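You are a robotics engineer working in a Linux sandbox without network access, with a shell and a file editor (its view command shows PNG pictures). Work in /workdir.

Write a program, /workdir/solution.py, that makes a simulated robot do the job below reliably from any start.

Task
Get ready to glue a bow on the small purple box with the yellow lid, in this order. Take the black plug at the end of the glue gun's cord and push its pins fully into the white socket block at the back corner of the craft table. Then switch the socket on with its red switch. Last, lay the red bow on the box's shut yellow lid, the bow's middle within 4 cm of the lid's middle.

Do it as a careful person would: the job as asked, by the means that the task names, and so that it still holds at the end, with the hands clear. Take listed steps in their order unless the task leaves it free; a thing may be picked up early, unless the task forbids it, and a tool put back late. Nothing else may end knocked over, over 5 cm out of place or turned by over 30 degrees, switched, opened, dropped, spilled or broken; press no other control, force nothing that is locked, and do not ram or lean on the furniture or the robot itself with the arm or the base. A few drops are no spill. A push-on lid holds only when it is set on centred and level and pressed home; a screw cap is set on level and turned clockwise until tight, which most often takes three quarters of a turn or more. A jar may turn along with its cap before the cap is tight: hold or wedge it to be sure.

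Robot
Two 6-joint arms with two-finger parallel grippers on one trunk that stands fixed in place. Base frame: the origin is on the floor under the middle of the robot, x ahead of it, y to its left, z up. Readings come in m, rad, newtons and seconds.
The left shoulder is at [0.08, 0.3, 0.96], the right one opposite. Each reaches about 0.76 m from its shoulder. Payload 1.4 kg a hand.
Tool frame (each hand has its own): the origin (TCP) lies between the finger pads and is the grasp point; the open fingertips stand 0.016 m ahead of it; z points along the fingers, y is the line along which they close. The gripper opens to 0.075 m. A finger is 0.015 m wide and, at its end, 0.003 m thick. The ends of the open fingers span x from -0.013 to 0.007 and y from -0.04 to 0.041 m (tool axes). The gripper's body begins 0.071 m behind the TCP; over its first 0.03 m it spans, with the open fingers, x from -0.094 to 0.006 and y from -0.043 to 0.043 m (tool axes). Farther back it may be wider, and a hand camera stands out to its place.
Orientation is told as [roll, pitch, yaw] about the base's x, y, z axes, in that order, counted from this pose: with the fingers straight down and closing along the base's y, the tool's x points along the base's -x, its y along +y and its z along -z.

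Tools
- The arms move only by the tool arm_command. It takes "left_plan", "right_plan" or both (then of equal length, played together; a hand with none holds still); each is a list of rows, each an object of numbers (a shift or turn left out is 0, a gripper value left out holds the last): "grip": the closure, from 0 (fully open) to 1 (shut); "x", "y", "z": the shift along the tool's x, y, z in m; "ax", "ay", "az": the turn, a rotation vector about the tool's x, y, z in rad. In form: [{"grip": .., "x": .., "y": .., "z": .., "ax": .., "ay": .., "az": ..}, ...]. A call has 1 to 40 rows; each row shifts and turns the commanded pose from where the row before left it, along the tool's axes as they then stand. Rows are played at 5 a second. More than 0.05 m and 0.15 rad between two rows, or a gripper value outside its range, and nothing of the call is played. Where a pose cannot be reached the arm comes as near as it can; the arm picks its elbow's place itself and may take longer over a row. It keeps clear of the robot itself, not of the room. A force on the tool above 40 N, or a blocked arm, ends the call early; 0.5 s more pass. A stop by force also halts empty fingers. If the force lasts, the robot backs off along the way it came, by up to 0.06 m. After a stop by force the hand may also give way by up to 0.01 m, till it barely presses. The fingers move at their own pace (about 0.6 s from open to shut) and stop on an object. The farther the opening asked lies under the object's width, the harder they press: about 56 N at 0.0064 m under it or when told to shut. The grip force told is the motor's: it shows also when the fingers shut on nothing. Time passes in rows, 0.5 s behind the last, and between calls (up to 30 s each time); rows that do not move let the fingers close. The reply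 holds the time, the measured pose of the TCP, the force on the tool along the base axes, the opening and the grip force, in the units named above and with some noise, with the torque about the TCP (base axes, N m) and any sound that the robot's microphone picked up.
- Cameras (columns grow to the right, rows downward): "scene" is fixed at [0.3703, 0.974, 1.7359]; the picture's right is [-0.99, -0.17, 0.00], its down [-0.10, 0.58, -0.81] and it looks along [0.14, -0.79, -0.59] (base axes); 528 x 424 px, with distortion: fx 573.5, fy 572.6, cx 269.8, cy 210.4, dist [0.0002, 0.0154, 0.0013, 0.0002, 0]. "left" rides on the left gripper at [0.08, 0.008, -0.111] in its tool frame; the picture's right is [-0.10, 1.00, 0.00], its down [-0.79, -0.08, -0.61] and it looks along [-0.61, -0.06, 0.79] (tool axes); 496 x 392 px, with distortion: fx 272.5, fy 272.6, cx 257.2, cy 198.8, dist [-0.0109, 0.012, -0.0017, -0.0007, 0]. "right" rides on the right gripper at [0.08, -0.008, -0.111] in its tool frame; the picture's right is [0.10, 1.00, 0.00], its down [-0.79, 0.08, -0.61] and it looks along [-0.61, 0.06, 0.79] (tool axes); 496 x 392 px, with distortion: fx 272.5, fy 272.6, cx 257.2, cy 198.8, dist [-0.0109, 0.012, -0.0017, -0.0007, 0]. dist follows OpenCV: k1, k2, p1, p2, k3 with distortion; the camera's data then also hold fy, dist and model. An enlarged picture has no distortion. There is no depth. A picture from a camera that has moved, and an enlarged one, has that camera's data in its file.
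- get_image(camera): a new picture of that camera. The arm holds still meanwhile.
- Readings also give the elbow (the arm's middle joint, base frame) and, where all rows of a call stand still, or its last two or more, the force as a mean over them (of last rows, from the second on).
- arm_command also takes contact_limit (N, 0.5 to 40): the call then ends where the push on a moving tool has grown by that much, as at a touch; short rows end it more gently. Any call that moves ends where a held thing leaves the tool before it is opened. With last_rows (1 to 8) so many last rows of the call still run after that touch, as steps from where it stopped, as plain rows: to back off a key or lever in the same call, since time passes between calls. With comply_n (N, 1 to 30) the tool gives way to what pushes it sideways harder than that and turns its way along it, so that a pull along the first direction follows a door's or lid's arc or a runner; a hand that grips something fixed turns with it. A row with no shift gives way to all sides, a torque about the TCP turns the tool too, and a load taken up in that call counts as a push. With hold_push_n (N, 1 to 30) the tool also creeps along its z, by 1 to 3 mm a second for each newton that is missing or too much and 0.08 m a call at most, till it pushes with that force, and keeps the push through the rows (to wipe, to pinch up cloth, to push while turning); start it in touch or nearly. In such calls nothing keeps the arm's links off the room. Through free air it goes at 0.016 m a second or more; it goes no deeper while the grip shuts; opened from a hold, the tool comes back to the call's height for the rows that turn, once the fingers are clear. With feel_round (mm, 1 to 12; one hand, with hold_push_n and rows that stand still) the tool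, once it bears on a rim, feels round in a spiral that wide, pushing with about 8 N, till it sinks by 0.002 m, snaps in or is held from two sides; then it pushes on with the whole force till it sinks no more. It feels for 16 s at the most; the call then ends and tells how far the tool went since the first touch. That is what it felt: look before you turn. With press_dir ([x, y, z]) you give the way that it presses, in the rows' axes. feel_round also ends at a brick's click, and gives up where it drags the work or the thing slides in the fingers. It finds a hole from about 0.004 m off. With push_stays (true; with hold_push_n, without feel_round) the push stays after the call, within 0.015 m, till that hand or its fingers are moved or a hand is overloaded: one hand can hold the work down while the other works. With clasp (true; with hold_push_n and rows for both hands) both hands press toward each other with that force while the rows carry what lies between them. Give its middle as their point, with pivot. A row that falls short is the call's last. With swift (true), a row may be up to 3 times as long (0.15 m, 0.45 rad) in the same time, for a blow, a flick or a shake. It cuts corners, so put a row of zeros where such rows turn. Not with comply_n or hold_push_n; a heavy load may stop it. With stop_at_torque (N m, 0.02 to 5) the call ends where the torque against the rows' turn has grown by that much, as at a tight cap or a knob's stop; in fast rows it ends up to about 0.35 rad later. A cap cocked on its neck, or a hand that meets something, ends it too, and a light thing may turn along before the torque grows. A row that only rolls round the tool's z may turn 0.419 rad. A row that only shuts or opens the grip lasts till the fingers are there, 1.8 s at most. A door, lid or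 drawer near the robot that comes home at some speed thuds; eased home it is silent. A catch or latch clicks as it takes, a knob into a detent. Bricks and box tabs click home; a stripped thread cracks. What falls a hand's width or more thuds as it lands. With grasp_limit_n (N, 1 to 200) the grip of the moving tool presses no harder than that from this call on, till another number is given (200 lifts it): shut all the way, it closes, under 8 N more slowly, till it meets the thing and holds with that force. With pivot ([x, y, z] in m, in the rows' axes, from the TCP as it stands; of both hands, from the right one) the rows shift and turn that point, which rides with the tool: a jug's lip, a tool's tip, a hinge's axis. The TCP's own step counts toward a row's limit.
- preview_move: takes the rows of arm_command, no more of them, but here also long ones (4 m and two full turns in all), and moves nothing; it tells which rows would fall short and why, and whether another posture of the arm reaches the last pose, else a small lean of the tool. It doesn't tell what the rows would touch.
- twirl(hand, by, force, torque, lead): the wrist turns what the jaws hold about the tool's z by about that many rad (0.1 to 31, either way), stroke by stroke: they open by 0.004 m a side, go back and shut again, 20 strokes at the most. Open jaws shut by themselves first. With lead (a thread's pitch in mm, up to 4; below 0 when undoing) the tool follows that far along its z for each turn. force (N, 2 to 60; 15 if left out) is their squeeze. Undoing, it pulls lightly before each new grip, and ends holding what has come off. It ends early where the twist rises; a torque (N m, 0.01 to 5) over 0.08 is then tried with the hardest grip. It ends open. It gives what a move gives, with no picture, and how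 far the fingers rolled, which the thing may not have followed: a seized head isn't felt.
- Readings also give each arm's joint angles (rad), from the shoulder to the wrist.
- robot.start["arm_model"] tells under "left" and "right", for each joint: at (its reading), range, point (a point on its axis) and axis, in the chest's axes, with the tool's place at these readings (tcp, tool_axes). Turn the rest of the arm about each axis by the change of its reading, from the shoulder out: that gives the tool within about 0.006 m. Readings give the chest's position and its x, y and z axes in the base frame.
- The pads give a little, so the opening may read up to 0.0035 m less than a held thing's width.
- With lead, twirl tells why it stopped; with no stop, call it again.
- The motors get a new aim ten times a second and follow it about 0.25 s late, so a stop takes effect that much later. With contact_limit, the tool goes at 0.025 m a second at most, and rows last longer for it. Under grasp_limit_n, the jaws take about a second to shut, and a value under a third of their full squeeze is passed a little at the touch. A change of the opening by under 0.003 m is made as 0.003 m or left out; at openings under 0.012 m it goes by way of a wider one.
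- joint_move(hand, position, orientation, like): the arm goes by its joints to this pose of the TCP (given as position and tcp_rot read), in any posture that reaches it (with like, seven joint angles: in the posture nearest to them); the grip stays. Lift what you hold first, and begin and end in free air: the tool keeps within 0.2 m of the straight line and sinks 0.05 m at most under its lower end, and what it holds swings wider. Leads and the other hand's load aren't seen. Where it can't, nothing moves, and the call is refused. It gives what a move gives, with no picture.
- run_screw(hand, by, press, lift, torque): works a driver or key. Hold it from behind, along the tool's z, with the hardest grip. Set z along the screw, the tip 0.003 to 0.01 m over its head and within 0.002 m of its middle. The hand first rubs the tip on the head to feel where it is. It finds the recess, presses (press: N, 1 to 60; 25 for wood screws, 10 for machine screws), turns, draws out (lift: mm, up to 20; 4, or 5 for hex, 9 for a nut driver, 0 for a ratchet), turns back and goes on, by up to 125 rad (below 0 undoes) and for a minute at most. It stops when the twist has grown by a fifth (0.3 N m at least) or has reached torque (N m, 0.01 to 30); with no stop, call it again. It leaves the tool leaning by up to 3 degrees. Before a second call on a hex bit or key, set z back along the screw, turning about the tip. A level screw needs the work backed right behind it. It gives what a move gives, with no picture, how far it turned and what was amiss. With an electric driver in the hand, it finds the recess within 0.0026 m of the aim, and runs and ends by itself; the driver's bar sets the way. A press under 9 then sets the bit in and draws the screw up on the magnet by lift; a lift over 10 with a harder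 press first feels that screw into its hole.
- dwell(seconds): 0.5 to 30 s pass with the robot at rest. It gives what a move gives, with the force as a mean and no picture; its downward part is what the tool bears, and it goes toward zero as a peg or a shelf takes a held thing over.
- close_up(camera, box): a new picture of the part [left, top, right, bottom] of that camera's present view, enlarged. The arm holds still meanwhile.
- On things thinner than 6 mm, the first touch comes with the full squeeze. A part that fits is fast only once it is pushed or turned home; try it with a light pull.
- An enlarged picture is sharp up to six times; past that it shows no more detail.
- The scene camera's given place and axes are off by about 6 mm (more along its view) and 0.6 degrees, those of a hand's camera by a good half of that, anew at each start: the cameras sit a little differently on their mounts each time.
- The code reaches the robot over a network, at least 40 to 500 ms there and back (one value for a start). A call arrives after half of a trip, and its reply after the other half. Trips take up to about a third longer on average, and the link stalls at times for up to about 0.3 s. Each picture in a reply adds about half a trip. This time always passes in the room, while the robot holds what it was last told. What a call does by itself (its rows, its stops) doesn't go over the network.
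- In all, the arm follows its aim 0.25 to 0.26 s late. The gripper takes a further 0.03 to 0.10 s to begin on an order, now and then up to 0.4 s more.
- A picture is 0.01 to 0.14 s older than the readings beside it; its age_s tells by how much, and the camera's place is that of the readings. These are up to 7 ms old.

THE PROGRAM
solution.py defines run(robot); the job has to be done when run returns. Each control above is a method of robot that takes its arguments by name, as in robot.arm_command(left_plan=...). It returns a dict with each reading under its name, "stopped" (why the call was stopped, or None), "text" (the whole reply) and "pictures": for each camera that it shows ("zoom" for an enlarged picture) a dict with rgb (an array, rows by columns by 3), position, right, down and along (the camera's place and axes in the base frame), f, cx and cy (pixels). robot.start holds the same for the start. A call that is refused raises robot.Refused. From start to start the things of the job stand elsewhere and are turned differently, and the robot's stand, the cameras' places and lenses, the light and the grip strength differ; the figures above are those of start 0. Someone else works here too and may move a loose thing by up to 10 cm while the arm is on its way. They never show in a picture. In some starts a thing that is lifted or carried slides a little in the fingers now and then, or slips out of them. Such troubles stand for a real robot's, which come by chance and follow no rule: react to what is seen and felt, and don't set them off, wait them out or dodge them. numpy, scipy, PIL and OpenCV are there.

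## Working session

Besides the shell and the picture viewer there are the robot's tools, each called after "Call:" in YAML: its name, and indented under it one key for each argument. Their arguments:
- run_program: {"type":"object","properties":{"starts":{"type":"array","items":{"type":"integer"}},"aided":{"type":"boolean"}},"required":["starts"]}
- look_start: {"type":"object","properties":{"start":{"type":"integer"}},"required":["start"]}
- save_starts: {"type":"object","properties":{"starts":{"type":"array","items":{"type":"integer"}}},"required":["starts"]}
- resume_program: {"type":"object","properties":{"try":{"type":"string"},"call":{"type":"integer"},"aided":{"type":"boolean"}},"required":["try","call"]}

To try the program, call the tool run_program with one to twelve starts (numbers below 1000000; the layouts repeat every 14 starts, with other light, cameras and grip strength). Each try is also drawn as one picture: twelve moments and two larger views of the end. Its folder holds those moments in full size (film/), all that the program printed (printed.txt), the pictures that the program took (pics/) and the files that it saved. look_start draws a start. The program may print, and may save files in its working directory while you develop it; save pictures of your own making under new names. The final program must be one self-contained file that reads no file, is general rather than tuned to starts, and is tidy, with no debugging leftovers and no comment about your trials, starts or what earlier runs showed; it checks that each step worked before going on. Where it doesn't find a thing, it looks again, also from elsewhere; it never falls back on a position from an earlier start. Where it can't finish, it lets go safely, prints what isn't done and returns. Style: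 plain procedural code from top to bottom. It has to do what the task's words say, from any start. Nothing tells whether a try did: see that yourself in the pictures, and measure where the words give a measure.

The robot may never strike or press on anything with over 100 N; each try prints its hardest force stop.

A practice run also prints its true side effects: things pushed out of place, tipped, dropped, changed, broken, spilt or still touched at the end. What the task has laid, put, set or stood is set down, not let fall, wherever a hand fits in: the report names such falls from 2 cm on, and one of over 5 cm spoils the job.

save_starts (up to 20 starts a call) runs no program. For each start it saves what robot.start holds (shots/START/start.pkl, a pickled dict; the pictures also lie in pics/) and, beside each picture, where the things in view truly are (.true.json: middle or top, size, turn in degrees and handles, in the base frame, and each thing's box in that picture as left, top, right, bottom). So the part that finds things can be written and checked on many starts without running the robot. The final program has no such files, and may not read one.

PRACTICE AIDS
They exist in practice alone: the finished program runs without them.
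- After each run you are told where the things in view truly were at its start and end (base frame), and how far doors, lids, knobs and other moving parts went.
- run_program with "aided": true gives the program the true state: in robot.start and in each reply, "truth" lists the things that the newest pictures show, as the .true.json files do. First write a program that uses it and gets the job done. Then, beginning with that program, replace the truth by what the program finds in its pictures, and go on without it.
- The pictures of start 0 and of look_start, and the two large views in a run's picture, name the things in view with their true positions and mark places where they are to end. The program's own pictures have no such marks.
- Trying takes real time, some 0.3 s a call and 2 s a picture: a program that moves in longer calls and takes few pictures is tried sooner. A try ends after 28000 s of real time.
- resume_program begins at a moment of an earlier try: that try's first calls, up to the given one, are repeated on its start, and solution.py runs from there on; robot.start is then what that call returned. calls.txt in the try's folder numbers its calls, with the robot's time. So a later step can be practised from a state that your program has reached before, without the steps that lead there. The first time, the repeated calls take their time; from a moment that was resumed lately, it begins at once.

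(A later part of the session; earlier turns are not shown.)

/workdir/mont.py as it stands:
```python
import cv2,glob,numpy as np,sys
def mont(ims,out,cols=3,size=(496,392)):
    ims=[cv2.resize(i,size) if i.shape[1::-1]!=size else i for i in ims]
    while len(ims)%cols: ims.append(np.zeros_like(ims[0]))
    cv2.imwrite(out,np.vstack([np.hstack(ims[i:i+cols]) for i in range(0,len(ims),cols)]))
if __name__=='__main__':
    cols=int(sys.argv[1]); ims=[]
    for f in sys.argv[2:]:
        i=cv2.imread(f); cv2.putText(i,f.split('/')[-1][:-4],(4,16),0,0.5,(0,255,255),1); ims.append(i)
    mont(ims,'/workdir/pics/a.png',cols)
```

```bash
cd /workdir; cat src/50_plugin.py
```

```text
# ---------------------------------------------------------------- plugging in

GRASP_AT = np.array([-0.005, 0, 0.008])     # the TCP in the plug's axes: the fingertips stay above its underside


def find_plug(socket, attempt):
    """Find the plug, and measure it from close above with the left hand."""
    def recognise(view):
        return recognise_plug(view, socket)

    spots = [socket['at'] + socket['axes'] @ [x, y, 0] for x, y in ((-0.18, -0.27), (-0.12, -0.05), (-0.1, -0.32),
                                                                    (-0.25, -0.38), (-0.26, -0.1))]
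    for swing in np.roll([0, 20, -20, 10], -attempt):
        near = search('left', spots, recognise, 'the plug')[0]
        cross_over('left', *look_pose('left', near, 0.21, swing), 0.97)
        plug = see_plug(close_view('left', near, 0.065), near, socket) or recognise(whole_view('left'))
        if plug is not None:
            return plug
    raise GiveUp('the plug could not be measured')


def grasp_pose(plug, lean):
    """The tool's pose round a plug whose x points away from the hand."""
    return plug[0] + plug[1] @ GRASP_AT, plug[1] @ leaning(0, lean)


def over_socket(socket, lean, height):
    """The tool's pose with the plug, held at this lean, upright at a height over the holes."""
    return grasp_pose((socket['at'] + height * UP - PIN_TIPS, socket['axes']), lean)


def margin(p, R, socket):
    """How far the left arm's joints are from their limits at this pose; negative if the hand would meet the ground."""
    balls, radii = hand_balls(p, R, FULL_OPENING)
    return room('left', p, R) if R[2, 2] < -0.5 and np.all(balls[:, 2] - radii > ground(balls, socket)) else -1.0


def turned(plug, degrees):
    return plug[0], plug[1] @ about_z(degrees)


def direct_grasp(plug, socket, least):
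    """The best grasp that also serves at the socket: the side that the hand comes from (0 or 180), and its lean."""
    options = []
    for lean in range(36, 54, 3):
        at_socket = room('left', *over_socket(socket, lean, 0.03))
        for side, liking in ((0, 0.15), (180, 0)):
            at_plug = margin(*grasp_pose(turned(plug, side), lean), socket)
            if at_plug > least and at_socket > 0.3:
                options.append((min(at_plug, 0.4) + 2 * min(at_socket, 0.45) + liking - 0.02 * lean, side, lean))
    return max(options)[1:] if options else None


def passing_grasp(plug, socket, home):
    """A grasp with which the plug can be set down at home, turned so as to have a direct grasp there.

    Returns the side, the lean and the tool's pose at home.
    """
    place = home + (plug[0][2] - ground(plug[0], socket)) * UP
    for least in (0.4, 0.2, 0.08):
        for yaw in sorted(range(-120, 121, 20), key=abs):
            ends, options = (plug, (place, about_z(yaw) @ plug[1])), []
            if direct_grasp(ends[1], socket, least) is not None:
                for side in (0, 180):
                    for lean in range(-30, 100, 10):
                        poses = [grasp_pose(turned(end, side), lean) for end in ends]
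                        options.append((min(margin(*end, socket) for end in poses), side, lean, poses[1]))
            if options and max(options)[0] > least:
                return max(options)[1:]
    raise GiveUp('no grasp of the plug can be reached')


def grasp_plug(plug, lean):
    """Bring the open fingers round the plug under the camera's eye and shut them. Returns the plug in tool axes."""
    def short_of_plug(back):
        p, R = grasp_pose(plug, lean)
        return p + back * unit(UP - R[:, 2]), R

    grip('left', FULL_OPENING)
    p, R = short_of_plug(0.07)
    cross_over('left', p, R, max(p[2] + 0.03, CARRYING_Z['left']))
    back, reach = 0.07, 0.02
    for _ in range(9):
        view = close_view('left', plug[0], 0.03 + reach)
        plug, share = fit_plug(view, [plug], reach, [0.04, 0.04, 0.06])
        p, R = grasp_pose(plug, lean)
        error = p - pose('left')[0]
        trace('grasp', back, share, error * 1000, np.degrees(turn_vector(R @ pose('left')[1].T)), plug[0], truth('glue gun plug'))  #D
        if share < 0.45:
            return None
        if np.all(np.abs(error @ plug[1]) < [0.003, 0.002, 0.002]):
            break
        if back:
            back, reach = max(back - 0.035, 0), 0.01
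            travel('left', *short_of_plug(back), pace=0.012)
        else:
            nudge('left', 0.8 * error)
    p, R = tool_of(view)
    take_hold('left')
    trace('gap', state['left_finger_gap'], state['left_finger_force'])  #D
    return (R.T @ (plug[0] - p) * [1, 0, 1], leaning(0, lean).T) if holds_plug() else None


def holds_plug():
    return 0.031 < state['left_finger_gap'] < 0.039


def held_plug(view, held, anew):
    """Measure the plug between the fingers (with anew, wherever it may have slid). Returns it in tool axes, or None."""
    p, R = tool_of(view)
    square = about_y(np.degrees(np.arctan2(held[1][0, 2], held[1][2, 2]))) @ np.diag([1.0, np.sign(held[1][1, 1]), 1])
    guesses = [(p + R @ held[0], R @ square @ about_y(pitch)) for pitch in (range(-18, 19, 6) if anew else [0])]
    (centre, axes), share = fit_plug(view, guesses, 0.01 if anew else 0.003, [0.012, 0.08, 0.012])
    trace('held', share, R.T @ (centre - p) * 1000, np.degrees(turn_vector(square.T @ R.T @ axes)), np.degrees(np.arctan2(held[1][0, 2], held[1][2, 2])))  #D
    return (R.T @ (centre - p), R.T @ axes) if share > 0.55 else None


def plug_over_socket(socket, held, anew=False):
    """One look at the held plug and the socket.

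    Returns the plug in tool axes and its pin tips from the holes, or twice None if it has slid out of sight.
    """
    p, R = pose('left')
    centre = p + R @ held[0]
    view = close_view('left', (centre + socket['at']) / 2, 0.028 + 0.4 * (centre[2] - FACE_Z))
    better = fit_socket(view, socket, np.zeros(6), 0.015)
    if better is not None:
        correct_readings(view, better)
        view = better
    held = held_plug(view, held, anew) or (None if anew else held_plug(view, held, True))
    if held is None or not holds_plug():
        return None, None
    p, R = tool_of(view)
    tips = socket['axes'].T @ (p + R @ (held[0] + held[1] @ PIN_TIPS) - socket['at'])
    trace('tips', tips * 1000, np.degrees(turn_vector(R @ held[1] @ socket['axes'].T)), 'true', true_tips(), 'lag', (arms['left']['aim'] - joints('left')) * 1000)  #D
    return held, tips


def upright_pose(socket, held, tips):
    R = socket['axes'] @ held[1].T
    return socket['at'] + socket['axes'] @ tips - R @ (held[0] + held[1] @ PIN_TIPS), R


def cord_crosses(socket):
    """Whether the hand's camera shows the cord across the socket's face."""
    view = close_view('left', socket['at'], 0.055)
    found = blobs(view, colour_mask(view, 'black'), FACE_Z, around(socket['at'], 0.036), 0.001)
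    trace('cord', [round(float(b['length']), 3) for b in found])  #D
    return any(b['length'] > 0.015 for b in found)


def carry_plug(socket, side, lean):
    """Bring the held plug over the socket, coming in from the front. Returns whether it got there.

    A cord that leaves the plug's far end may trail back under the pins; it is then lifted off to the side.
    """
    p, R = over_socket(socket, lean, 0.06)
    front = np.r_[(p + socket['axes'] @ [-0.11, -0.05, 0])[:2], CARRYING_Z['left']]
    stopped = rise('left', CARRYING_Z['left']) or travel('left', front, R)
    arms['left'].update({key: value.copy() for key, value in socket['correction'].items()})
    detour = [p + 0.1 * UP, p + socket['axes'] @ [-0.02, 0.1, 0.08], p]
    for way in ([p], detour, detour):
        if stopped or any(travel('left', point, R) for point in way) or not holds_plug():
            return False
        if side == 0 or not cord_crosses(socket):
            return True
    return False


def lower_pins(socket, held, aim):
    """From just above, set the pins down at aim (from the holes) and work them in. Returns whether they went in."""
    steps_on_face, pressed = 0, False
    for _ in range(26):
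        held, tips = plug_over_socket(socket, held)
        if held is None:
            return False
        off = np.linalg.norm(tips[:2])
        if tips[2] < -0.006 and off < 0.004 and pressed:
            return True
        if steps_on_face > 7 or steps_on_face and off > 0.009:
            return False
        pressed = tips[2] < -0.003 and off < 0.004 and not pressed
        if pressed:
            press('left', 16)
            continue
        error = aim - tips[:2]
        swing = 0.5 * turn_vector(socket['axes'] @ (pose('left')[1] @ held[1]).T)
        if tips[2] > 0.002:
            ready = abs(error[0]) < 0.002 and abs(error[1]) < 0.0008
            step = [0.6 * error[0], 0.6 * error[1], -0.005 if tips[2] > 0.011 else -0.003 * (ready or tips[2] > 0.007)]
        else:
            step, swing = [-tips[0] * (0.3 if tips[0] < 0 else 1), 0.6 * error[1], -0.0025], 0 * swing
            steps_on_face += 1
        if nudge('left', socket['axes'] @ step, swing):
            return False
    return False


def enter_holes(socket, held):
    """Bring the pins into the holes. Returns whether they went in.

    They are set down a little short of the holes, since the hand slides forward as it bears down.
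    """
    for aim in np.array([(-1.5, 0), (-3, 0), (-1.5, 0), (-2, 1), (-2, -1), (-5, 0), (0, 0), (-2, 0)]) / 1000:
        held, _ = plug_over_socket(socket, held, anew=True)
        if held is None:
            return False
        p, R = upright_pose(socket, held, np.r_[aim, 0.022])
        if margin(p - 0.03 * UP, R, socket) < 0.1 or np.linalg.norm(held[0]) > 0.02:
            return False
        if travel('left', p, R, pace=0.01):
            return False
        if lower_pins(socket, held, aim):
            return True
        p, R = pose('left')
        travel('left', p + 0.02 * UP, R, pace=0.01)
        renew_aim('left')
    return False


def snapped():
    return any('snap' in sound for sound in heard)


def pointing(socket):
    """Tool axes for work at the socket, with the fingers as steep as can be reached there."""
    leans = [lean for lean in range(33, 54, 3) if room('left', *over_socket(socket, lean, 0.03)) > 0.4]
    return socket['axes'] @ leaning(0, min(leans, default=54))


def poke(socket, point, newtons):
    """Press on a point with the shut fingertips."""
    R = pointing(socket)
    p = point - R @ FINGERTIP
    grip('left', 0)
    travel('left', p + 0.035 * UP, R, pace=0.015)
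    travel('left', p + 0.014 * UP, R, pace=0.007)
    sounds = len(heard)
    if touch_down('left', p, 0.018) and len(heard) == sounds:
        trace('poke', (pose('left')[0] - p) * 1000)  #D
        press('left', newtons)
    travel('left', pose('left')[0] + 0.03 * UP, R, pace=0.015)
    renew_aim('left')


def plug_stands_out(socket):
    """How far the plug stands out of the socket, seen from close by; None if its pins are not in the holes."""
    travel('left', socket['at'] + 0.08 * UP - 0.005 * socket['axes'][:, 0], pointing(socket), pace=0.015)
    view = close_view('left', socket['at'] + 0.015 * UP, 0.05)
    better = fit_socket(view, socket, np.zeros(6), 0.015)
    if better is not None:
        correct_readings(view, better)
        view = better
    guesses = [turned((socket['at'] + 0.018 * UP, socket['axes']), side) for side in (0, 180)]
    (centre, _), share = fit_plug(view, guesses, 0.012, [0.02, 0.05, 0.02])
    sight = centre - view['t']
    offset = view['t'] + sight * ((socket['at'] - view['t'])[:2] @ sight[:2]) / (sight[:2] @ sight[:2]) - socket['at']
    trace('in socket', share, offset * 1000, (centre - socket['at']) * 1000, truth('glue gun plug'))  #D
    if share < 0.5 or np.linalg.norm(offset[:2]) > 0.003 or np.linalg.norm((centre - socket['at'])[:2]) > 0.01:
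        return None
    return offset[2] - PLUG_HALF[2] if offset[2] < 0.028 else None


def seat_plug(socket):
    """See that the plug is home, pressing on its top while it isn't. Returns whether it is."""
    for newtons in (36, 39, 42, 46, None):
        gap = plug_stands_out(socket)
        if gap is None:
            return False
        if gap < (0.003 if snapped() else 0.001):
            return True
        if newtons is not None:
            poke(socket, socket['at'] + (gap + 2 * PLUG_HALF[2]) * UP - 0.002 * socket['axes'][:, 0], newtons)
    return False


def plug_in(socket):
    """Plug in. A plug that lies awkwardly, has slid in the fingers or does not go home is taken anew."""
    home = None
    for attempt in range(8):
        heard.clear()
        plug = find_plug(socket, attempt)
        if home is None:
            home = np.r_[plug[0][:2], ground(plug[0], socket)]
        grasp = direct_grasp(plug, socket, 0.05)
        side, lean, goal = (*grasp, None) if grasp else passing_grasp(plug, socket, home)
        trace('choice', side, lean, goal and (goal[0], heading(goal[1][:, 1]) - 90))  #D
        held = grasp_plug(turned(plug, side), lean)
        if held is not None and goal is not None:
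            set_down('left', *goal)
            let_go('left')
        elif held is not None and carry_plug(socket, side, lean) and enter_holes(socket, held):
            for newtons in (35, 38):
                if holds_plug() and not snapped():
                    press('left', newtons)
                    trace('pressed', newtons, snapped())  #D
            let_go('left')
            if seat_plug(socket):
                return
        else:
            put_back('left')
    raise GiveUp('the plug would not go in')
```

View /workdir/runs/036_start301/film.png

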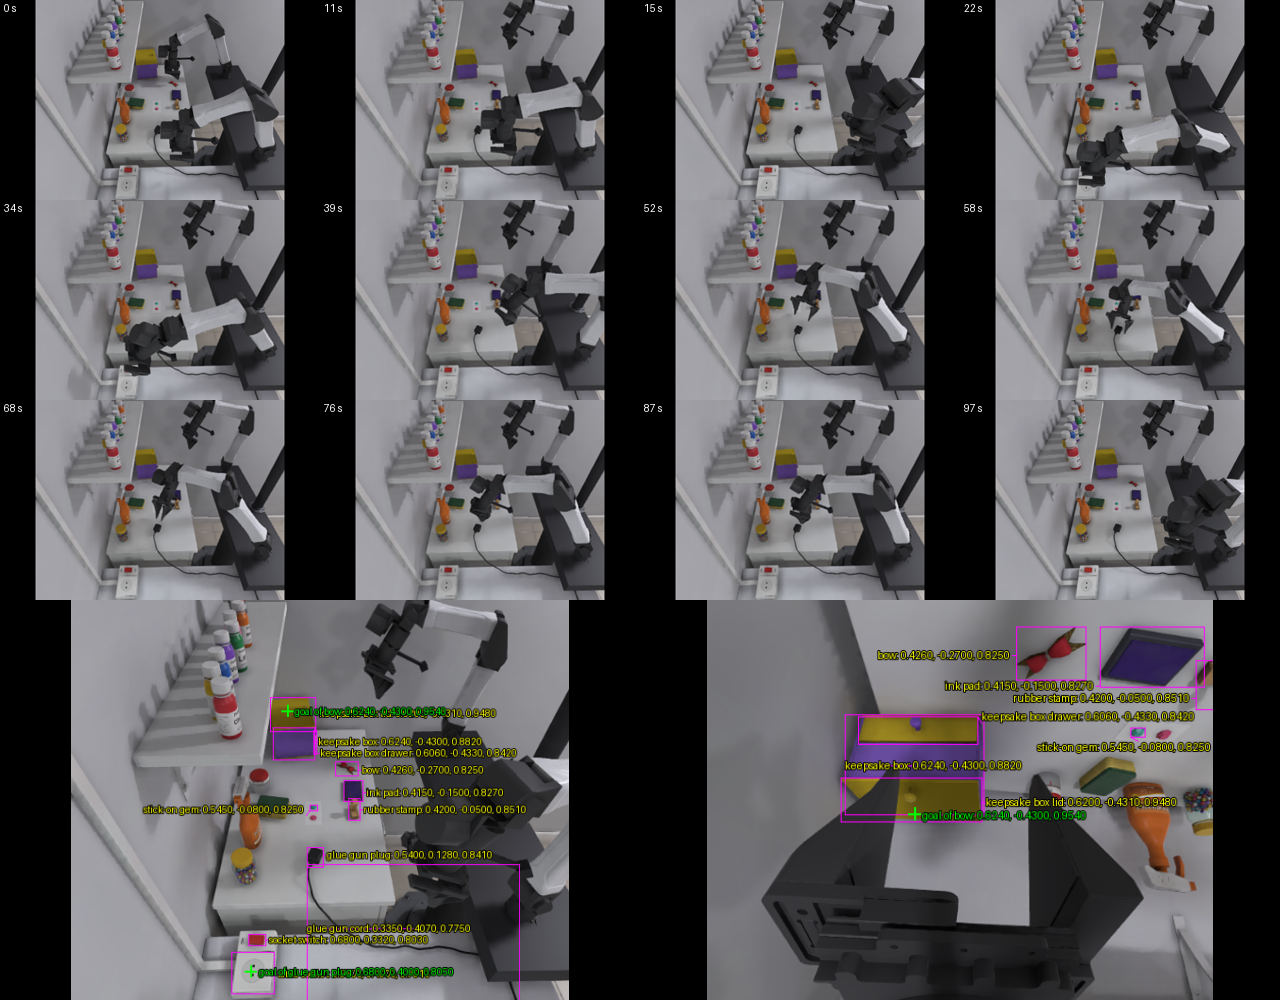

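```bash
cd /workdir; P=runs/036_start301/pics; python3 mont.py 4 $P/028_left.png $P/029_zoom.png $P/033_zoom.png $P/040_zoom.png $P/042_zoom.png $P/045_zoom.png $P/047_zoom.png $P/049_zoom.png $P/057_scene.png $P/058_zoom.png $P/062_zoom.png; cat src/10_arms.py
```

```text
# ---------------------------------------------------------------- arms

def call(name, **arguments):
    reply = getattr(state['robot'], name)(**arguments)
    state.update(reply)
    heard.extend(line for line in reply['text'].splitlines() if line.startswith('heard'))
    return reply


def set_up(robot):
    state.update(robot.start, robot=robot, cameras=robot.start['pictures'], shelf_x=0.5)
    chest = np.array(robot.start['chest position'])
    for hand in ('left', 'right'):
        model = robot.start['arm_model'][hand]
        limits = np.array(model['range'])[JOINTS] + [0.04, -0.04]
        limits[2, 0] = 0.45                     # the elbow stays bent
        p, R = read_pose(hand)
        t, axes = camera_pose(robot.start['pictures'][hand])
        arms[hand] = dict(at=np.array(model['at'])[JOINTS], limits=limits,
                          points=np.array(model['point'])[JOINTS] + chest,
                          axes=unit(np.array(model['axis'])[JOINTS]),
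                          tcp=np.array(model['tcp']) + chest,
                          tool=Rotation.from_matrix(np.array(model['tool_axes']).T).as_matrix(),
                          lens=R.T @ (t - p), lens_axes=axes @ R,
                          turn=np.eye(3), shift=np.zeros(3), aim_known=False)
        arms[hand]['aim'] = joints(hand)


def read_pose(hand):
    R = Rotation.from_euler('xyz', state[hand + '_tcp_rot']).as_matrix() @ FINGERS_DOWN
    return np.array(state[hand + '_position']), R


def pose(hand):
    """The tool's pose, with what the camera has shown of the readings' error put right."""
    p, R = read_pose(hand)
    return p + arms[hand]['shift'], arms[hand]['turn'] @ R


def forward(hand, q):
    """The pose read at these joint angles, and its Jacobian."""
    arm = arms[hand]
    R, t, points, axes = np.eye(3), np.zeros(3), [], []
    for point, axis, step in zip(arm['points'], arm['axes'], turn(arm['axes'] * (q - arm['at'])[:, None])):
        points.append(R @ point + t)
        axes.append(R @ axis)
        t, R = R @ (point - step @ point) + t, R @ step
    p = R @ arm['tcp'] + t
    return p, R @ arm['tool'], np.vstack([np.cross(axes, p - np.array(points)).T, np.transpose(axes)])


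def inverse(hand, p, R, q):
    """Joint angles, from q on, that come nearest to reading this pose, and whether they get there."""
    low, high = arms[hand]['limits'].T
    for _ in range(40):
        here, axes, J = forward(hand, q)
        error = np.r_[p - here, turn_vector(R @ axes.T)]
        miss = np.linalg.norm(error)
        if miss < 1e-5:
            break
        J[3:], error[3:] = 0.2 * J[3:], 0.2 * error[3:]
        step = np.linalg.solve(J.T @ J + 1e-5 * np.eye(6), J.T @ error)
        J[:, ((q <= low) & (step < 0)) | ((q >= high) & (step > 0))] = 0
        step = np.linalg.solve(J.T @ J + 1e-5 * np.eye(6), J.T @ error)
        q = np.clip(q + step / max(1, np.abs(step).max() / 0.3), low, high)
        if np.abs(step).max() < 1e-6:
            break
    return q, miss < 0.001


def joints(hand):
    """The joint angles now, finer than their own readings."""
    q = np.array(state[hand + '_joint angles'])[JOINTS]
    p, R = read_pose(hand)
    here, axes, J = forward(hand, q)
    return q + np.linalg.solve(J.T @ J + 1e-5 * np.eye(6), J.T @ np.r_[p - here, turn_vector(R @ axes.T)])


def solve(hand, p, R, q):
    return inverse(hand, p - arms[hand]['shift'], arms[hand]['turn'].T @ R, q)


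def under_shelf(hand, q):
    """Whether the wrist's motor, which does not roll with the tool, comes too near the shelf at these joint angles."""
    p, R, _ = forward(hand, np.r_[q[:5], 0])
    x, _, z = p + R @ WRIST
    return np.hypot(max(state['shelf_x'] - x, 0), max(SHELF_Z - z, 0)) < WRIST_RADIUS


def clear_of_shelf(hand, p, R, q):
    """Joint angles, from q on, for this pose, with the tool leaning as far as the shelf makes needful."""
    for lean in range(0, 50, 2):
        q = solve(hand, p, about_y(-lean) @ R, q)[0]
        if not under_shelf(hand, q):
            break
    return q


def hand_balls(p, R, opening):
    """The middles and radii of balls that make up a hand at this pose."""
    balls = np.array(BODY_BALLS + [(x, side * (y + opening / 2), z, radius)
                                   for x, y, z, radius in FINGER_BALLS for side in (1, -1)])
    return p + balls[:, :3] @ R.T, balls[:, 3]


def room(hand, p, R):
    """How far the joints are from their limits at this pose (rad); negative out of reach."""
    q, reached = solve(hand, p, R, np.array([0, 0.7, 1.4, 0.6, 1.57, 0]))
    low, high = arms[hand]['limits'].T
    return np.minimum(q - low, high - q).min() if reached and not under_shelf(hand, q) else -1.0


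def rows_between(hand, start, end):
    """The rows that take the aim from one set of joint angles to another."""
    (p, R, _), (there, axes, _) = forward(hand, start), forward(hand, end)
    values = np.r_[R.T @ (there - p), turn_vector(R.T @ axes)]
    if np.linalg.norm(values[:3]) < 0.046 and np.linalg.norm(values[3:]) < 0.135:
        return [dict(zip(('x', 'y', 'z', 'ax', 'ay', 'az'), values.tolist()))]
    middle = (start + end) / 2
    return rows_between(hand, start, middle) + rows_between(hand, middle, end)


def send(hand, aims):
    """Play a list of joint aims, a row each or more. Returns why it stopped, or None."""
    arm = arms[hand]
    rows = [row for start, end in zip([arm['aim']] + aims, aims) for row in rows_between(hand, start, end)]
    for first in range(0, len(rows), 40):
        stopped = call('arm_command', **{hand + '_plan': rows[first:first + 40]})['stopped']
        if stopped:
            trace('stop', hand, stopped)  #D
            arm.update(aim=joints(hand), aim_known=False)
            return stopped
    arm['aim'] = aims[-1]
    return None


def renew_aim(hand):
    """Rows are relative, so after a stop the aim is set anew by one absolute move (in free air)."""
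    arm = arms[hand]
    if not arm['aim_known']:
        p, R, _ = forward(hand, arm['aim'])
        try:
            call('joint_move', hand=hand, position=p.tolist(),
                 orientation=Rotation.from_matrix(R @ FINGERS_DOWN).as_euler('xyz').tolist())
            arm['aim_known'] = not state['stopped']
        except state['robot'].Refused as refusal:
            print('the aim was not renewed:', refusal)


def travel(hand, p, R, pace=0.03):
    """Go straight to a pose, leading each joint by its friction. Returns why it stopped, or None.

    If the tool ends far from there, something is in its way, and the push on it is taken off at once.
    """
    here, axes = pose(hand)
    swing = turn_vector(R @ axes.T)
    count = int(max(np.linalg.norm(p - here), 0.3 * np.linalg.norm(swing)) / pace) + 1
    q = joints(hand)
    lead, aims = np.clip(arms[hand]['aim'] - q, -FRICTION, FRICTION), []
    for s in np.arange(1, count + 1) / count:
        last, q = q, clear_of_shelf(hand, here + s * (p - here), turn(s * swing) @ axes, q)
        lead = np.clip(lead + q - last, -FRICTION, FRICTION)
        aims.append(q + lead)
    stopped = send(hand, aims + aims[-1:])
    if np.linalg.norm(forward(hand, q)[0] - read_pose(hand)[0]) > 0.011: trace('lag', hand, stopped, (forward(hand, q)[0] - read_pose(hand)[0]) * 1000, arms[hand]['aim_known'])  #D
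    if not stopped and np.linalg.norm(forward(hand, q)[0] - SAG * UP - read_pose(hand)[0]) > 0.029:
        arms[hand].update(aim=joints(hand), aim_known=False)
        renew_aim(hand)
        return 'held back'
    return stopped


def nudge(hand, shift, swing=(0, 0, 0)):
    """Move the aim a little, with no more joint travel than is needed."""
    arm = arms[hand]
    weights = 1 / np.array([0.001] * 3 + [0.008] * 3)
    J = forward(hand, joints(hand))[2] * weights[:, None]
    step = np.linalg.solve(J.T @ J + np.eye(6) / 0.03 ** 2, J.T @ (np.r_[shift, swing] * weights))
    return send(hand, [arm['aim'] + step] * 2)


def press(hand, newtons):
    """Press straight down for a moment and let up again.

    The joints are soft, the wrist most of all, so each is aimed past its place
    by just the torque that it has to bear; else the tool would skate forward.
    """
    q = joints(hand)
    load = -forward(hand, q)[2][2] * newtons / STIFFNESS
    ramp = np.linspace(0, 1, 4 + newtons // 10)
    return send(hand, [q + s * load for s in np.r_[ramp[1:], 1, 1, ramp[-2::-1], 0]])


def touch_down(hand, p, lowest):
    """Lower the tool toward p in small steps till it meets something. False if it sinks to lowest under p.

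    The aim has to go some centimetres on, or the joints' friction would pass for a touch.
    """
    heights, sounds = [pose(hand)[0][2]], len(heard)
    while heights[-1] > p[2] - lowest:
        if nudge(hand, np.r_[0.3 * (p - pose(hand)[0])[:2], -0.004]) or len(heard) > sounds:
            return True
        heights.append(pose(hand)[0][2])
        stands = len(heights) > 6 and heights[-7] - heights[-1] < 0.003
        if stands or 0.004 * len(heights) - (heights[0] - heights[-1]) > 0.048:
            trace('down', (np.array(heights) - p[2]) * 1000)  #D
            nudge(hand, 0.016 * UP)
            return True
    return False


def grip(hand, opening, **options):
    call('arm_command', **{hand + '_plan': [{'grip': 1 - opening / FULL_OPENING}]}, **options)
    if state['stopped']:
        arms[hand].update(aim=joints(hand), aim_known=False)
    return state[hand + '_finger_gap']


def rise(hand, z):
    p, R = pose(hand)
    return travel(hand, np.r_[p[:2], z], R) if p[2] < z - 0.01 else None


def cross_over(hand, p, R, z):
    """Go to a pose by way of a height that is clear of the things between."""
    stopped = rise(hand, z) or travel(hand, np.r_[p[:2], max(p[2], z)], R)
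    if not stopped:
        renew_aim(hand)
    return stopped or (travel(hand, p, R, pace=0.02) if p[2] < z - 0.002 else None)


def take_hold(hand, **options):
    """Shut the fingers on a thing, and note where it came from."""
    arms[hand]['origin'] = read_pose(hand)
    grip(hand, 0, **options)


def holds(hand):
    return state[hand + '_finger_force'] > 5 and state[hand + '_finger_gap'] > 0.004


def let_go(hand):
    """Open the fingers, if they are shut, and lift them clear."""
    if state[hand + '_finger_gap'] < 0.042:
        grip(hand, state[hand + '_finger_gap'] + 0.025)
    p, R = pose(hand)
    travel(hand, p + 0.06 * UP, R, pace=0.015)
    renew_aim(hand)


def set_down(hand, p, R):
    """Carry what the hand holds to a pose of the tool and lower it till it rests."""
    if holds(hand):
        cross_over(hand, p + 0.025 * UP, R, CARRYING_Z[hand])
    if holds(hand):
        touch_down(hand, p, 0.03)


def put_back(hand):
    """Set what the hand holds down where it came from, and let go."""
    if holds(hand):
        p, R = arms[hand]['origin']
        set_down(hand, p + arms[hand]['shift'], arms[hand]['turn'] @ R)
    let_go(hand)


def park(hand):
    rise(hand, min(pose(hand)[0][2] + 0.06, 1.0))
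    cross_over(hand, np.array([0.33, 0.36 if hand == 'left' else -0.36, 1.07]), leaning(0, 25), 1.0)
```

View /workdir/pics/a.png

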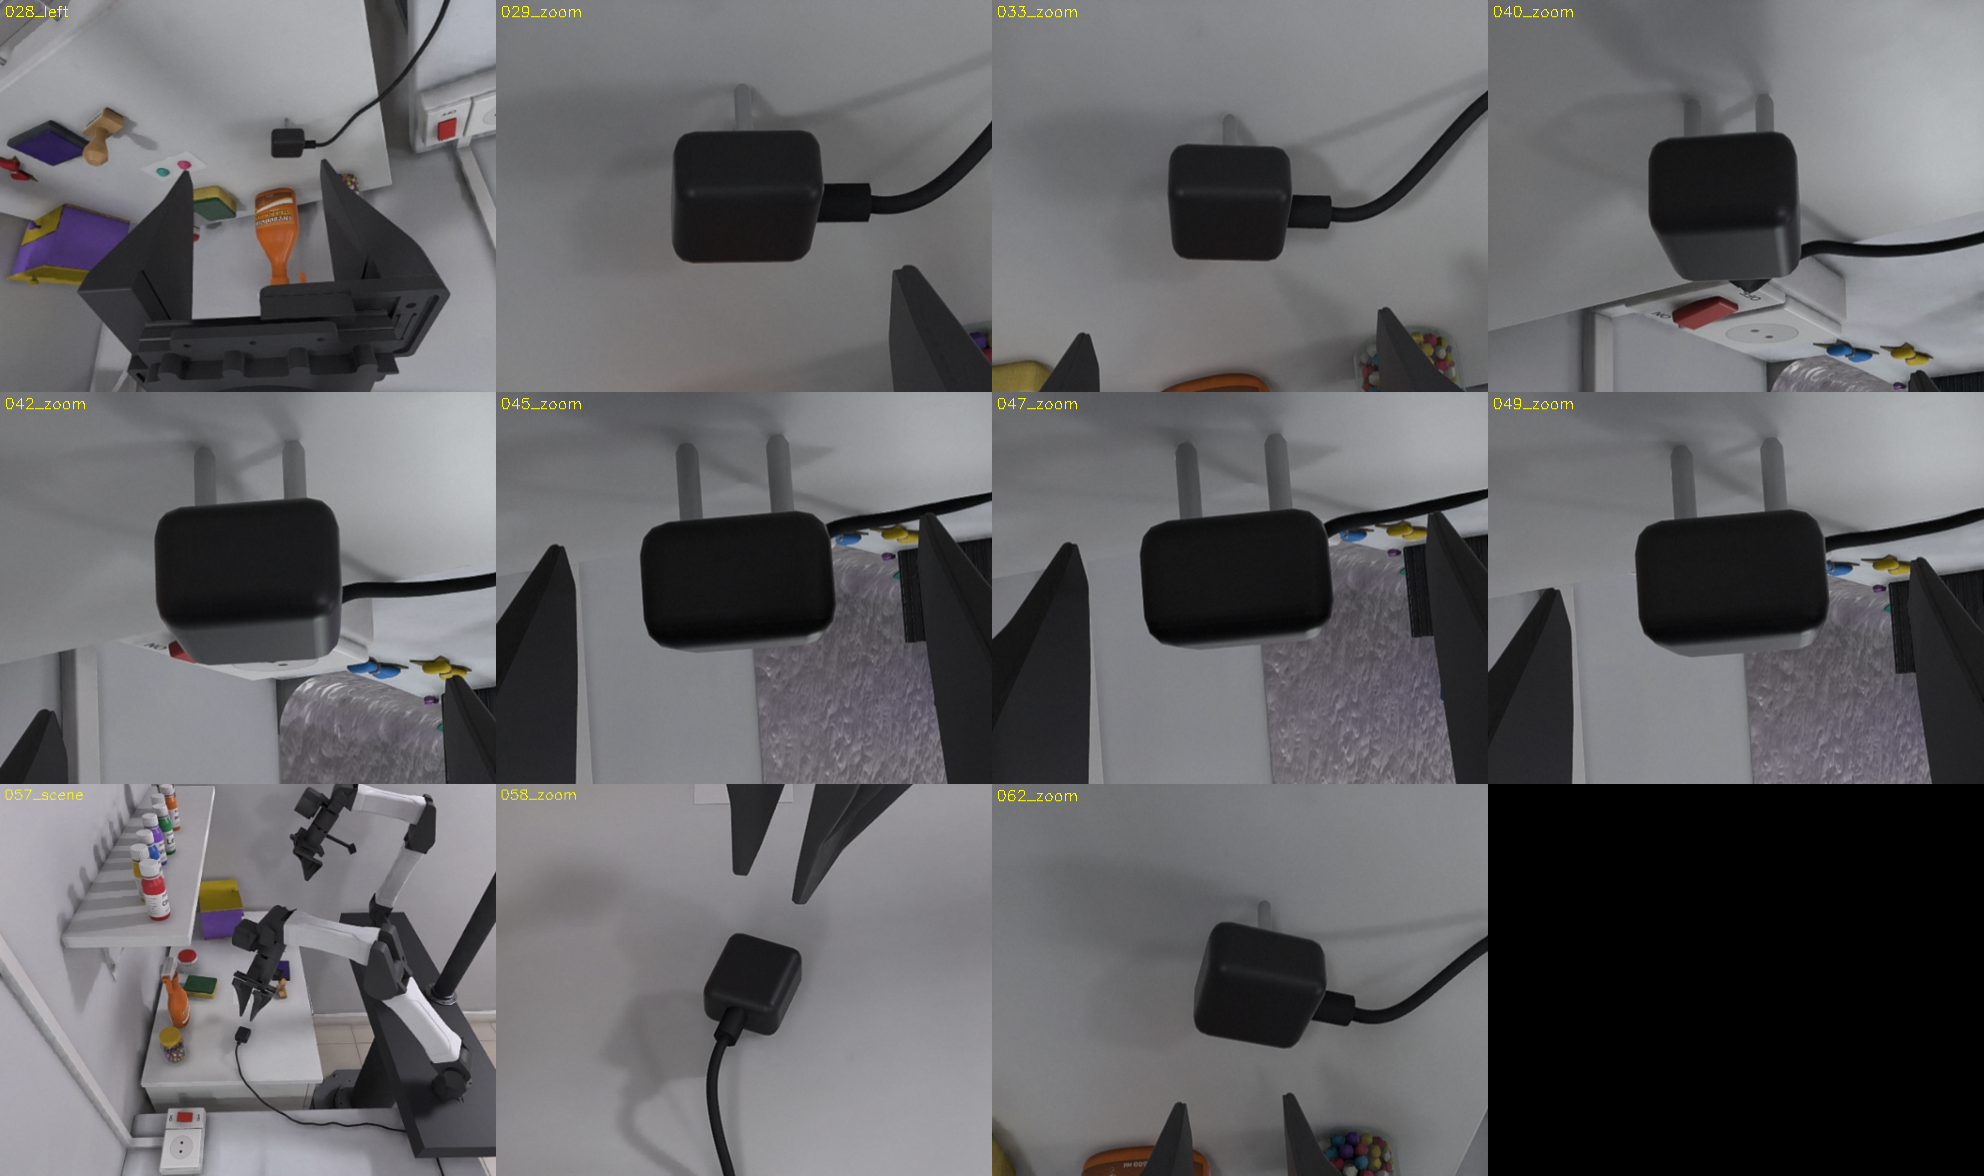

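```bash
cd /workdir; cat src/00_head.py src/40_plug.py src/90_run.py; cat offl.py; cat /tmp/a4.py
```

```text
"""Plug in the glue gun, switch the socket on, and lay the red bow on the yellow lid.

The left hand does the plug and the switch, the right hand the bow. The readings
of a hand are some degrees and millimetres off, so every fine step is steered by
the hand's own camera, against things of known shape.
"""
import cv2
import numpy as np
from scipy.ndimage import map_coordinates
from scipy.optimize import least_squares
from scipy.spatial.transform import Rotation

# Furniture and things (m).
CHEST_Z, TABLE_Z, FACE_Z, LID_Z, SHELF_Z = 0.82, 0.76, 0.802, 0.951, 1.26
SHELF_EDGE, CHEST_EDGE = -0.04, -0.13           # x and y from the socket's middle
BLOCK_AT, BLOCK_HALF = np.array([0, -0.026]), np.array([0.042, 0.068])
RING_RADIUS, HOLE_RADIUS, PIN_OFFSET = 0.02475, 0.003, 0.0095
ROCKER_AT = np.array([0, -0.068, 0])            # from the socket's middle; +x is its ON end
ROCKER_LENGTH = 0.036
PLUG_HALF, PLUG_ROUND = np.array([0.01965, 0.01765, 0.01165]), 0.006
PIN_TIPS = np.array([0, 0, -0.031])             # plug axes: the cord leaves along -x, the pins point along -z
PIN_RADIUS, SLEEVE_RADIUS, SLEEVE_END = 0.0024, 0.0053, -0.032
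LID_HALF, LID_THICKNESS = np.array([0.1, 0.07]), 0.006
BOW_HEIGHT = 0.007                              # of the middle of its loops
BOW_Z = CHEST_Z + BOW_HEIGHT

# The arms.
JOINTS = [0, 1, 3, 4, 5, 6]
STIFFNESS = np.array([80.0, 80, 80, 10, 10, 10])            # N m per rad that a joint lags its aim
FRICTION = np.array([3.0, 17, 11, 9, 5, 5]) / 1000          # lag at which a joint begins to move (rad)
SAG = 0.008                                                 # how far under its aim the tool tends to come to rest
FINGERS_DOWN = np.diag([-1.0, 1, -1])
FULL_OPENING = 0.075
CARRYING_Z = {'left': 0.915, 'right': 1.02}
FINGERTIP = np.array([0.002, 0, 0.016])                     # tool axes
FINGER_OUTLINE = np.array([(-27.7, 0, -15), (-8.1, 0, 12), (4.9, 0, 16),    # as its camera sees it; y from the pad
                           (4.9, 3.6, 16), (4.4, 7.1, -4), (6, 12.3, -25)]) / 1000
WRIST, WRIST_RADIUS = np.array([-0.086, 0, -0.165]), 0.1     # the wrist's motor, with room to spare
BODY_BALLS = [(0.09, 0, -0.118, 0.025), (-0.045, 0, -0.14, 0.04), (-0.07, 0, -0.21, 0.06),  # places and radii
              *[(x, y, -0.079, 0.008) for x in np.linspace(0, -0.088, 5) for y in np.linspace(-0.036, 0.036, 5)]]
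FINGER_BALLS = [(-0.003, 0, 0.008, 0.005), (-0.035, 0.006, -0.025, 0.008), (0, 0.006, -0.025, 0.008),
                *[(x, y, -0.06, 0.008) for x in np.linspace(0, -0.088, 5) for y in (0.004, 0.019)]]     # y from the pad
UP = np.array([0.0, 0, 1])

state = {}      # the robot, its latest readings and the cameras' data
arms = {}       # for each hand: its model, its aim, and the correction of its readings
heard = []      # what the microphone has picked up


class GiveUp(Exception):
    """A step could not be done."""


def unit(v):
    return v / np.linalg.norm(v, axis=-1, keepdims=True)


def turn(vector):
    return Rotation.from_rotvec(vector).as_matrix()


def turn_vector(matrix):
    return Rotation.from_matrix(matrix).as_rotvec()


def about_z(degrees):
    return turn([0, 0, np.radians(degrees)])


def about_y(degrees):
    return turn([0, np.radians(degrees), 0])


def heading(v):
    return np.degrees(np.arctan2(v[1], v[0]))


def leaning(azimuth, lean):
    """Tool axes with the fingers leaning from straight down toward an azimuth (degrees)."""
    return about_z(azimuth) @ about_y(-lean) @ FINGERS_DOWN


# ---------------------------------------------------------------- seeing the plug
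# A plug is a pair: the middle of its body, and its axes.

BODY_POINTS = 100
ROD_PARTS = np.array([[(0, PIN_OFFSET, -0.0205), (PIN_RADIUS, PIN_RADIUS, 0.0105)],     # middles and half sizes
                      [(0, -PIN_OFFSET, -0.0205), (PIN_RADIUS, PIN_RADIUS, 0.0105)],
                      [(-0.026, 0, 0.002), (0.012, SLEEVE_RADIUS, SLEEVE_RADIUS)]])


def outline(view, plug, at, half, radius, count):
    """Points on the silhouette of a rounded box of the plug (plug axes), with their normals in the picture."""
    centre, axes = plug
    eye = axes.T @ (view['t'] - centre) - at
    sight = -unit(eye)
    across = unit(np.cross(sight, [0.3, 0.5, 0.81]))
    angles = np.linspace(0, 2 * np.pi, 241)[:, None]
    normals = ring = np.cos(angles) * across + np.sin(angles) * np.cross(sight, across)
    for _ in range(5):
        sine = np.minimum((np.abs(normals) @ (half - radius) + radius) / np.linalg.norm(eye), 0.9)[:, None]
        normals = ring * np.sqrt(1 - sine ** 2) - sight * sine
    points = at + np.sign(normals) * (half - radius) + radius * normals
    way = np.r_[0, np.cumsum(np.linalg.norm(np.diff(project(view, centre + points @ axes.T), axis=0), axis=1))]
    stops = (np.arange(count) + 0.5) * way[-1] / count
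    points, normals = (np.stack([np.interp(stops, way, v[:, k]) for k in range(3)], 1) for v in (points, normals))
    return points, unit((normals @ axes.T @ view['R'].T)[:, :2])


def plug_edges(view, plug, reach):
    """The outlines of the body, pins and sleeve, and how strong an edge the picture has along their normals."""
    centre, axes = plug
    points, normals = outline(view, plug, np.zeros(3), PLUG_HALF, PLUG_ROUND, BODY_POINTS)
    body = project(view, centre + points @ axes.T).astype(np.float32)
    for at, half in ROD_PARTS:
        rod, facing = outline(view, plug, at, half, half.min(), 30)
        free = [cv2.pointPolygonTest(body, tuple(u), True) < -4 for u in project(view, centre + rod @ axes.T).tolist()]
        free &= rod[:, 0] > SLEEVE_END
        points, normals = np.vstack([points, rod[free]]), np.vstack([normals, facing[free]])
    pixels = project(view, centre + points @ axes.T)
    scale = view['f'] / ((centre - view['t']) @ view['R'][2])
    steps = np.arange(-int(2 * reach * scale) - 5, int(2 * reach * scale) + 6) / 2
    colours = sample(view['rgb'], pixels[:, None] + steps[:, None] * normals[:, None]) / white_of(view)
    inner, outer = colours[:, :-6], colours[:, 6:]
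    like_metal = np.minimum(inner, outer).mean(2) > 0.35
    like_black = np.where(outer.mean(2) > inner.mean(2), 1, 0.4) * (inner.min(2) < 0.85)
    on_pin = (np.arange(len(points)) >= BODY_POINTS) & (points[:, 0] > -0.01)
    strength = np.sqrt(((outer - inner) ** 2).mean(2)) * np.where(on_pin[:, None], like_metal, like_black)
    return points, normals, pixels, steps[3:-3], strength * in_picture(view, pixels)[:, None]


def shift_plug(view, plug, reach):
    """Where, up to reach across the view and a little nearer or farther, the body's outline meets most edges."""
    centre, axes = plug
    depth = (centre - view['t']) @ view['R'][2]
    grid = np.arange(-reach, reach + 1e-6, 0.0005) * view['f'] / depth
    shifts = np.stack(np.meshgrid(grid, grid), -1).reshape(-1, 2)
    places = []
    for nearer in (0.92, 0.96, 1, 1.04, 1.08):
        trial = view['t'] + (centre - view['t']) * nearer
        _, normals, _, steps, strength = plug_edges(view, (trial, axes), 1.6 * reach)
        votes = cv2.blur(np.minimum(strength[:BODY_POINTS], 0.15), (7, 1))
        columns = np.clip(((shifts @ normals[:BODY_POINTS].T - steps[0]) * 2 + 0.5).astype(int), 0, len(steps) - 1)
        score = votes[np.arange(BODY_POINTS), columns].sum(1)
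        places.append((score.max(), trial + shifts[score.argmax()] @ view['R'][:2] * depth * nearer / view['f']))
    return max(places, key=lambda place: place[0])[1]


def settle_plug(view, plug, slack):
    """Draw the outline onto the edges near it. Returns the plug, the share of its body that fits, and a merit.

    The body alone looks much the same in several poses, so the merit counts the pins' tips and the sleeve too.
    """
    (centre, axes), x = plug, np.zeros(6)
    scale = view['f'] / ((centre - view['t']) @ view['R'][2])
    for near in (0.0025, 0.0015, 0.001, 0.0005, 0.0004)[int(max(slack) < 0.15):]:
        points, normals, pixels, steps, strength = plug_edges(view, (centre + x[:3], axes @ turn(x[3:])), near)
        peak = np.clip(strength.argmax(1), 1, len(steps) - 2)
        before, top, after = (strength[np.arange(len(peak)), peak + k] for k in (-1, 0, 1))
        good = (top > 0.035) & (top >= before) & (top >= after)
        offset = steps[peak] + (before - after) / np.minimum(4 * (before - 2 * top + after), -1e-9)
        seen = pixels + offset[:, None] * normals

        def misfit(x):
            return ((project(view, centre + x[:3] + points @ (axes @ turn(x[3:])).T) - seen) * normals).sum(1) * good

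        x = robust_fit(misfit, x, np.r_[[0.01] * 3, slack], max(0.5, 0.4 * near * scale))
    fits = good & (np.abs(misfit(x)) < 1)
    marks = fits[(points[:, 2] < PIN_TIPS[2] + 0.004) | (points[:, 0] < -PLUG_HALF[0] - 0.001)]
    share = fits[:BODY_POINTS].mean()
    return (centre + x[:3], axes @ turn(x[3:])), share, share + 0.03 * (marks - 0.4).sum()


def fit_plug(view, guesses, reach, slack):
    """Fit the plug to a close view from guesses up to reach off. Returns the best, and the share of it that fits.

    slack is how far it may be turned from a guess about its own axes (rad).
    """
    fits = [settle_plug(view, (shift_plug(view, guess, reach), guess[1]), slack) for guess in guesses]
    return max(fits, key=lambda fit: fit[2])[:2]


def shape_guesses(view, near, floor, pitch):
    """The poses, resting on a floor at this pitch, in which the plug's shape best covers what is dark."""
    level = floor - (about_y(pitch) @ PIN_TIPS)[2]
    near = on_level(view, project(view, near), level)
    scale = view['f'] / ((near - view['t']) @ view['R'][2])
    shrink = min(1, 1200 / scale)
    size = int(0.04 * scale * shrink)
    dark = np.pad(cv2.resize(colour_mask(view, 'black').astype(np.float32), None, fx=shrink, fy=shrink,
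                             interpolation=cv2.INTER_AREA), size)
    covers, poses = [], []
    for yaw in range(0, 360, 10):
        axes, shape = about_z(yaw) @ about_y(pitch), np.zeros((2 * size + 1,) * 2, np.uint8)
        for at, half in ((np.zeros(3), PLUG_HALF), ROD_PARTS[-1]):
            polygon = project(view, near + outline(view, (near, axes), at, half, 0.005, 24)[0] @ axes.T)
            cv2.fillPoly(shape, [np.int32(((polygon - project(view, near)) * shrink + size) * 16)], 1, shift=4)
        border = cv2.dilate(shape, np.ones((int(0.006 * scale * shrink) | 1,) * 2)) - shape
        _, cover, _, pixel = cv2.minMaxLoc(cv2.matchTemplate(dark, np.float32(shape - 1.0 * border), cv2.TM_CCORR))
        covers.append(cover / shape.sum())
        poses.append((on_level(view, (np.array(pixel) + 0.5) / shrink - 0.5, level), axes))
    peaks = (covers >= np.roll(covers, 1)) & (covers >= np.roll(covers, -1)) & (np.array(covers) > 0.6)
    return [poses[i] for i in np.argsort(covers)[::-1] if peaks[i]][:4]


def see_plug(view, near, socket):
    """The plug's pose from a close view: on its pins, or tipped onto either end. None if it doesn't show."""
    floor = ground(near, socket)
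    for pitches, least in (((0,), 0.82), ((0, 45, -42), 0.68)):
        guesses = [guess for pitch in pitches for guess in shape_guesses(view, near, floor, pitch)]
        if guesses:
            (centre, axes), share = fit_plug(view, guesses, 0.004, [0.08, 0.12, 0.2])
            trace('see_plug', len(guesses), share, centre, heading(axes[:, 1]) - 180, -np.degrees(np.arcsin(axes[2, 0])), truth('glue gun plug'))  #D
            if share > least and abs(centre[2] - floor - 0.03) < 0.045:
                return centre, axes
    return None


def ground(points, socket):
    """The height of what lies under these points: the chest, the socket block or the table."""
    offsets = ((points - socket['at']) @ socket['axes'])[..., :2]
    on_block = np.all(np.abs(offsets - BLOCK_AT) < BLOCK_HALF, axis=-1)
    return np.where(offsets[..., 1] < CHEST_EDGE, CHEST_Z, np.where(on_block, FACE_Z, TABLE_Z))


def recognise_plug(view, socket):
    dark = colour_mask(view, 'black')
    for floor in (CHEST_Z, TABLE_Z, FACE_Z):
        found = [b for b in blobs(view, dark, floor + 0.028, (0.15, 0.8, -0.25, 0.6), join=0.004, thin=0.018)
                 if 6e-4 < b['area'] < 4.5e-3 and ground(b['at'], socket) == floor]
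        for blob in sorted(found, key=lambda b: abs(b['area'] - 1.9e-3))[:3]:
            plug = see_plug(close_view(view['camera'], blob['at'], 0.055), blob['at'], socket)
            if plug is not None:
                return plug
    return None


def run(robot):
    robot = Recorder(robot)  #D
    set_up(robot)
    to_do = ['push the plug into the socket', 'switch the socket on', 'lay the bow on the lid']
    try:
        for hand in ('right', 'left'):
            measured = measure_mount(hand)
            park(hand)
            if not measured:
                measure_mount(hand)
        socket = find_socket()
        plug_in(socket)
        to_do.pop(0)
        switch_on(socket)
        to_do.pop(0)
        park('left')
        lay_bow()
        to_do.pop(0)
        park('right')
        print('All done.')
    except (GiveUp, robot.Refused, ValueError) as reason:
        print(f"Not done: {'; '.join(to_do)} ({reason}).")
        whole_view('scene'); whole_view('left')  #D
        for hand in arms:
            put_back(hand)
            park(hand)
    finally:  #D
        robot.save()  #D


import json,pickle,numpy as np,cv2,sys
sys.path.insert(0,'/workdir')
import devsol as D
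class Fake:
    class Refused(Exception): pass
    n=0
    def __init__(s,start): s.start=start
def load(s):
    d=pickle.load(open(f'/workdir/shots/{s}/start.pkl','rb')); D.set_up(Fake(d)); return d
def things(s):
    T={}
    for c in ['scene','left','right']:
        for t in json.load(open(f'/workdir/shots/{s}/pics/000_{c}.true.json'))['things']:
            if t['name']=='bow' and t['centre'][1]>0.3: continue
            T.setdefault(t['name'],t)
    return T
def spheres(gap):
    S=[(0.08,0,-0.111,0.03),(0.04,0,-0.125,0.015),(-0.045,0,-0.14,0.04),(-0.07,0,-0.21,0.06)]
    for s in (1,-1): S+=[(-0.03,s*(gap/2+0.03),-0.07,0.025),(-0.01,s*(gap/2+0.012),-0.025,0.015),(-0.07,s*0.025,-0.086,0.03)]
    return np.array(S)
def obstacles(T):
    sx,sy=T['table socket']['centre'][:2]; X=T['keepsake box']
    return {'stamp':([sx-.26,sy-.45,.851],[.05,.026,.062],-82),'ink':([sx-.265,sy-.55,.827],[.09,.06,.014],-93),'timer':([sx+.04,sy-.58,.837],[.062,.062,.034],0),
     'jar':([sx+.04,sy-.23,.868],[.06,.06,.096],0),'spray':([sx+.04,sy-.35,.932],[.07,.09,.225],0),'sponge':([sx-.01,sy-.47,.836],[.1,.07,.032],0),'box':(np.r_[X['centre'][:2],.886],[.2,.14,.131],X['yaw']),
     'shelf':([sx+.06,0,1.27],[.2,1.5,.03],0),'wall':([sx+.16+.5,0,1],[1,3,3],0)}
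def clear(T,p,R,gap):
    S=spheres(gap); c=p+S[:,:3]@R.T; out=[]
    for n,(at,size,yaw) in obstacles(T).items():
        d=np.linalg.norm(np.maximum(np.abs((c-at)@D.about_z(yaw))-np.array(size)/2,0),axis=1)-S[:,3]
        out.append((round(d.min(),3),n,int(d.argmin())))
    return min(out)
import numpy as np, offl, devsol as D
from devsol import *
D.VERBOSE=False
for s in range(14):
    offl.load(s); T=offl.things(s); state['shelf_x']=T['table socket']['centre'][0]-0.04
    socket=dict(at=np.r_[T['table socket']['centre'][:2],FACE_Z],axes=np.eye(3))
    t=T['glue gun plug']; plug=(np.r_[t['centre'][:2],0.851],about_z(t['yaw']+90))
    print(s,direct_grasp(plug,socket,0.05),end='; ')
```

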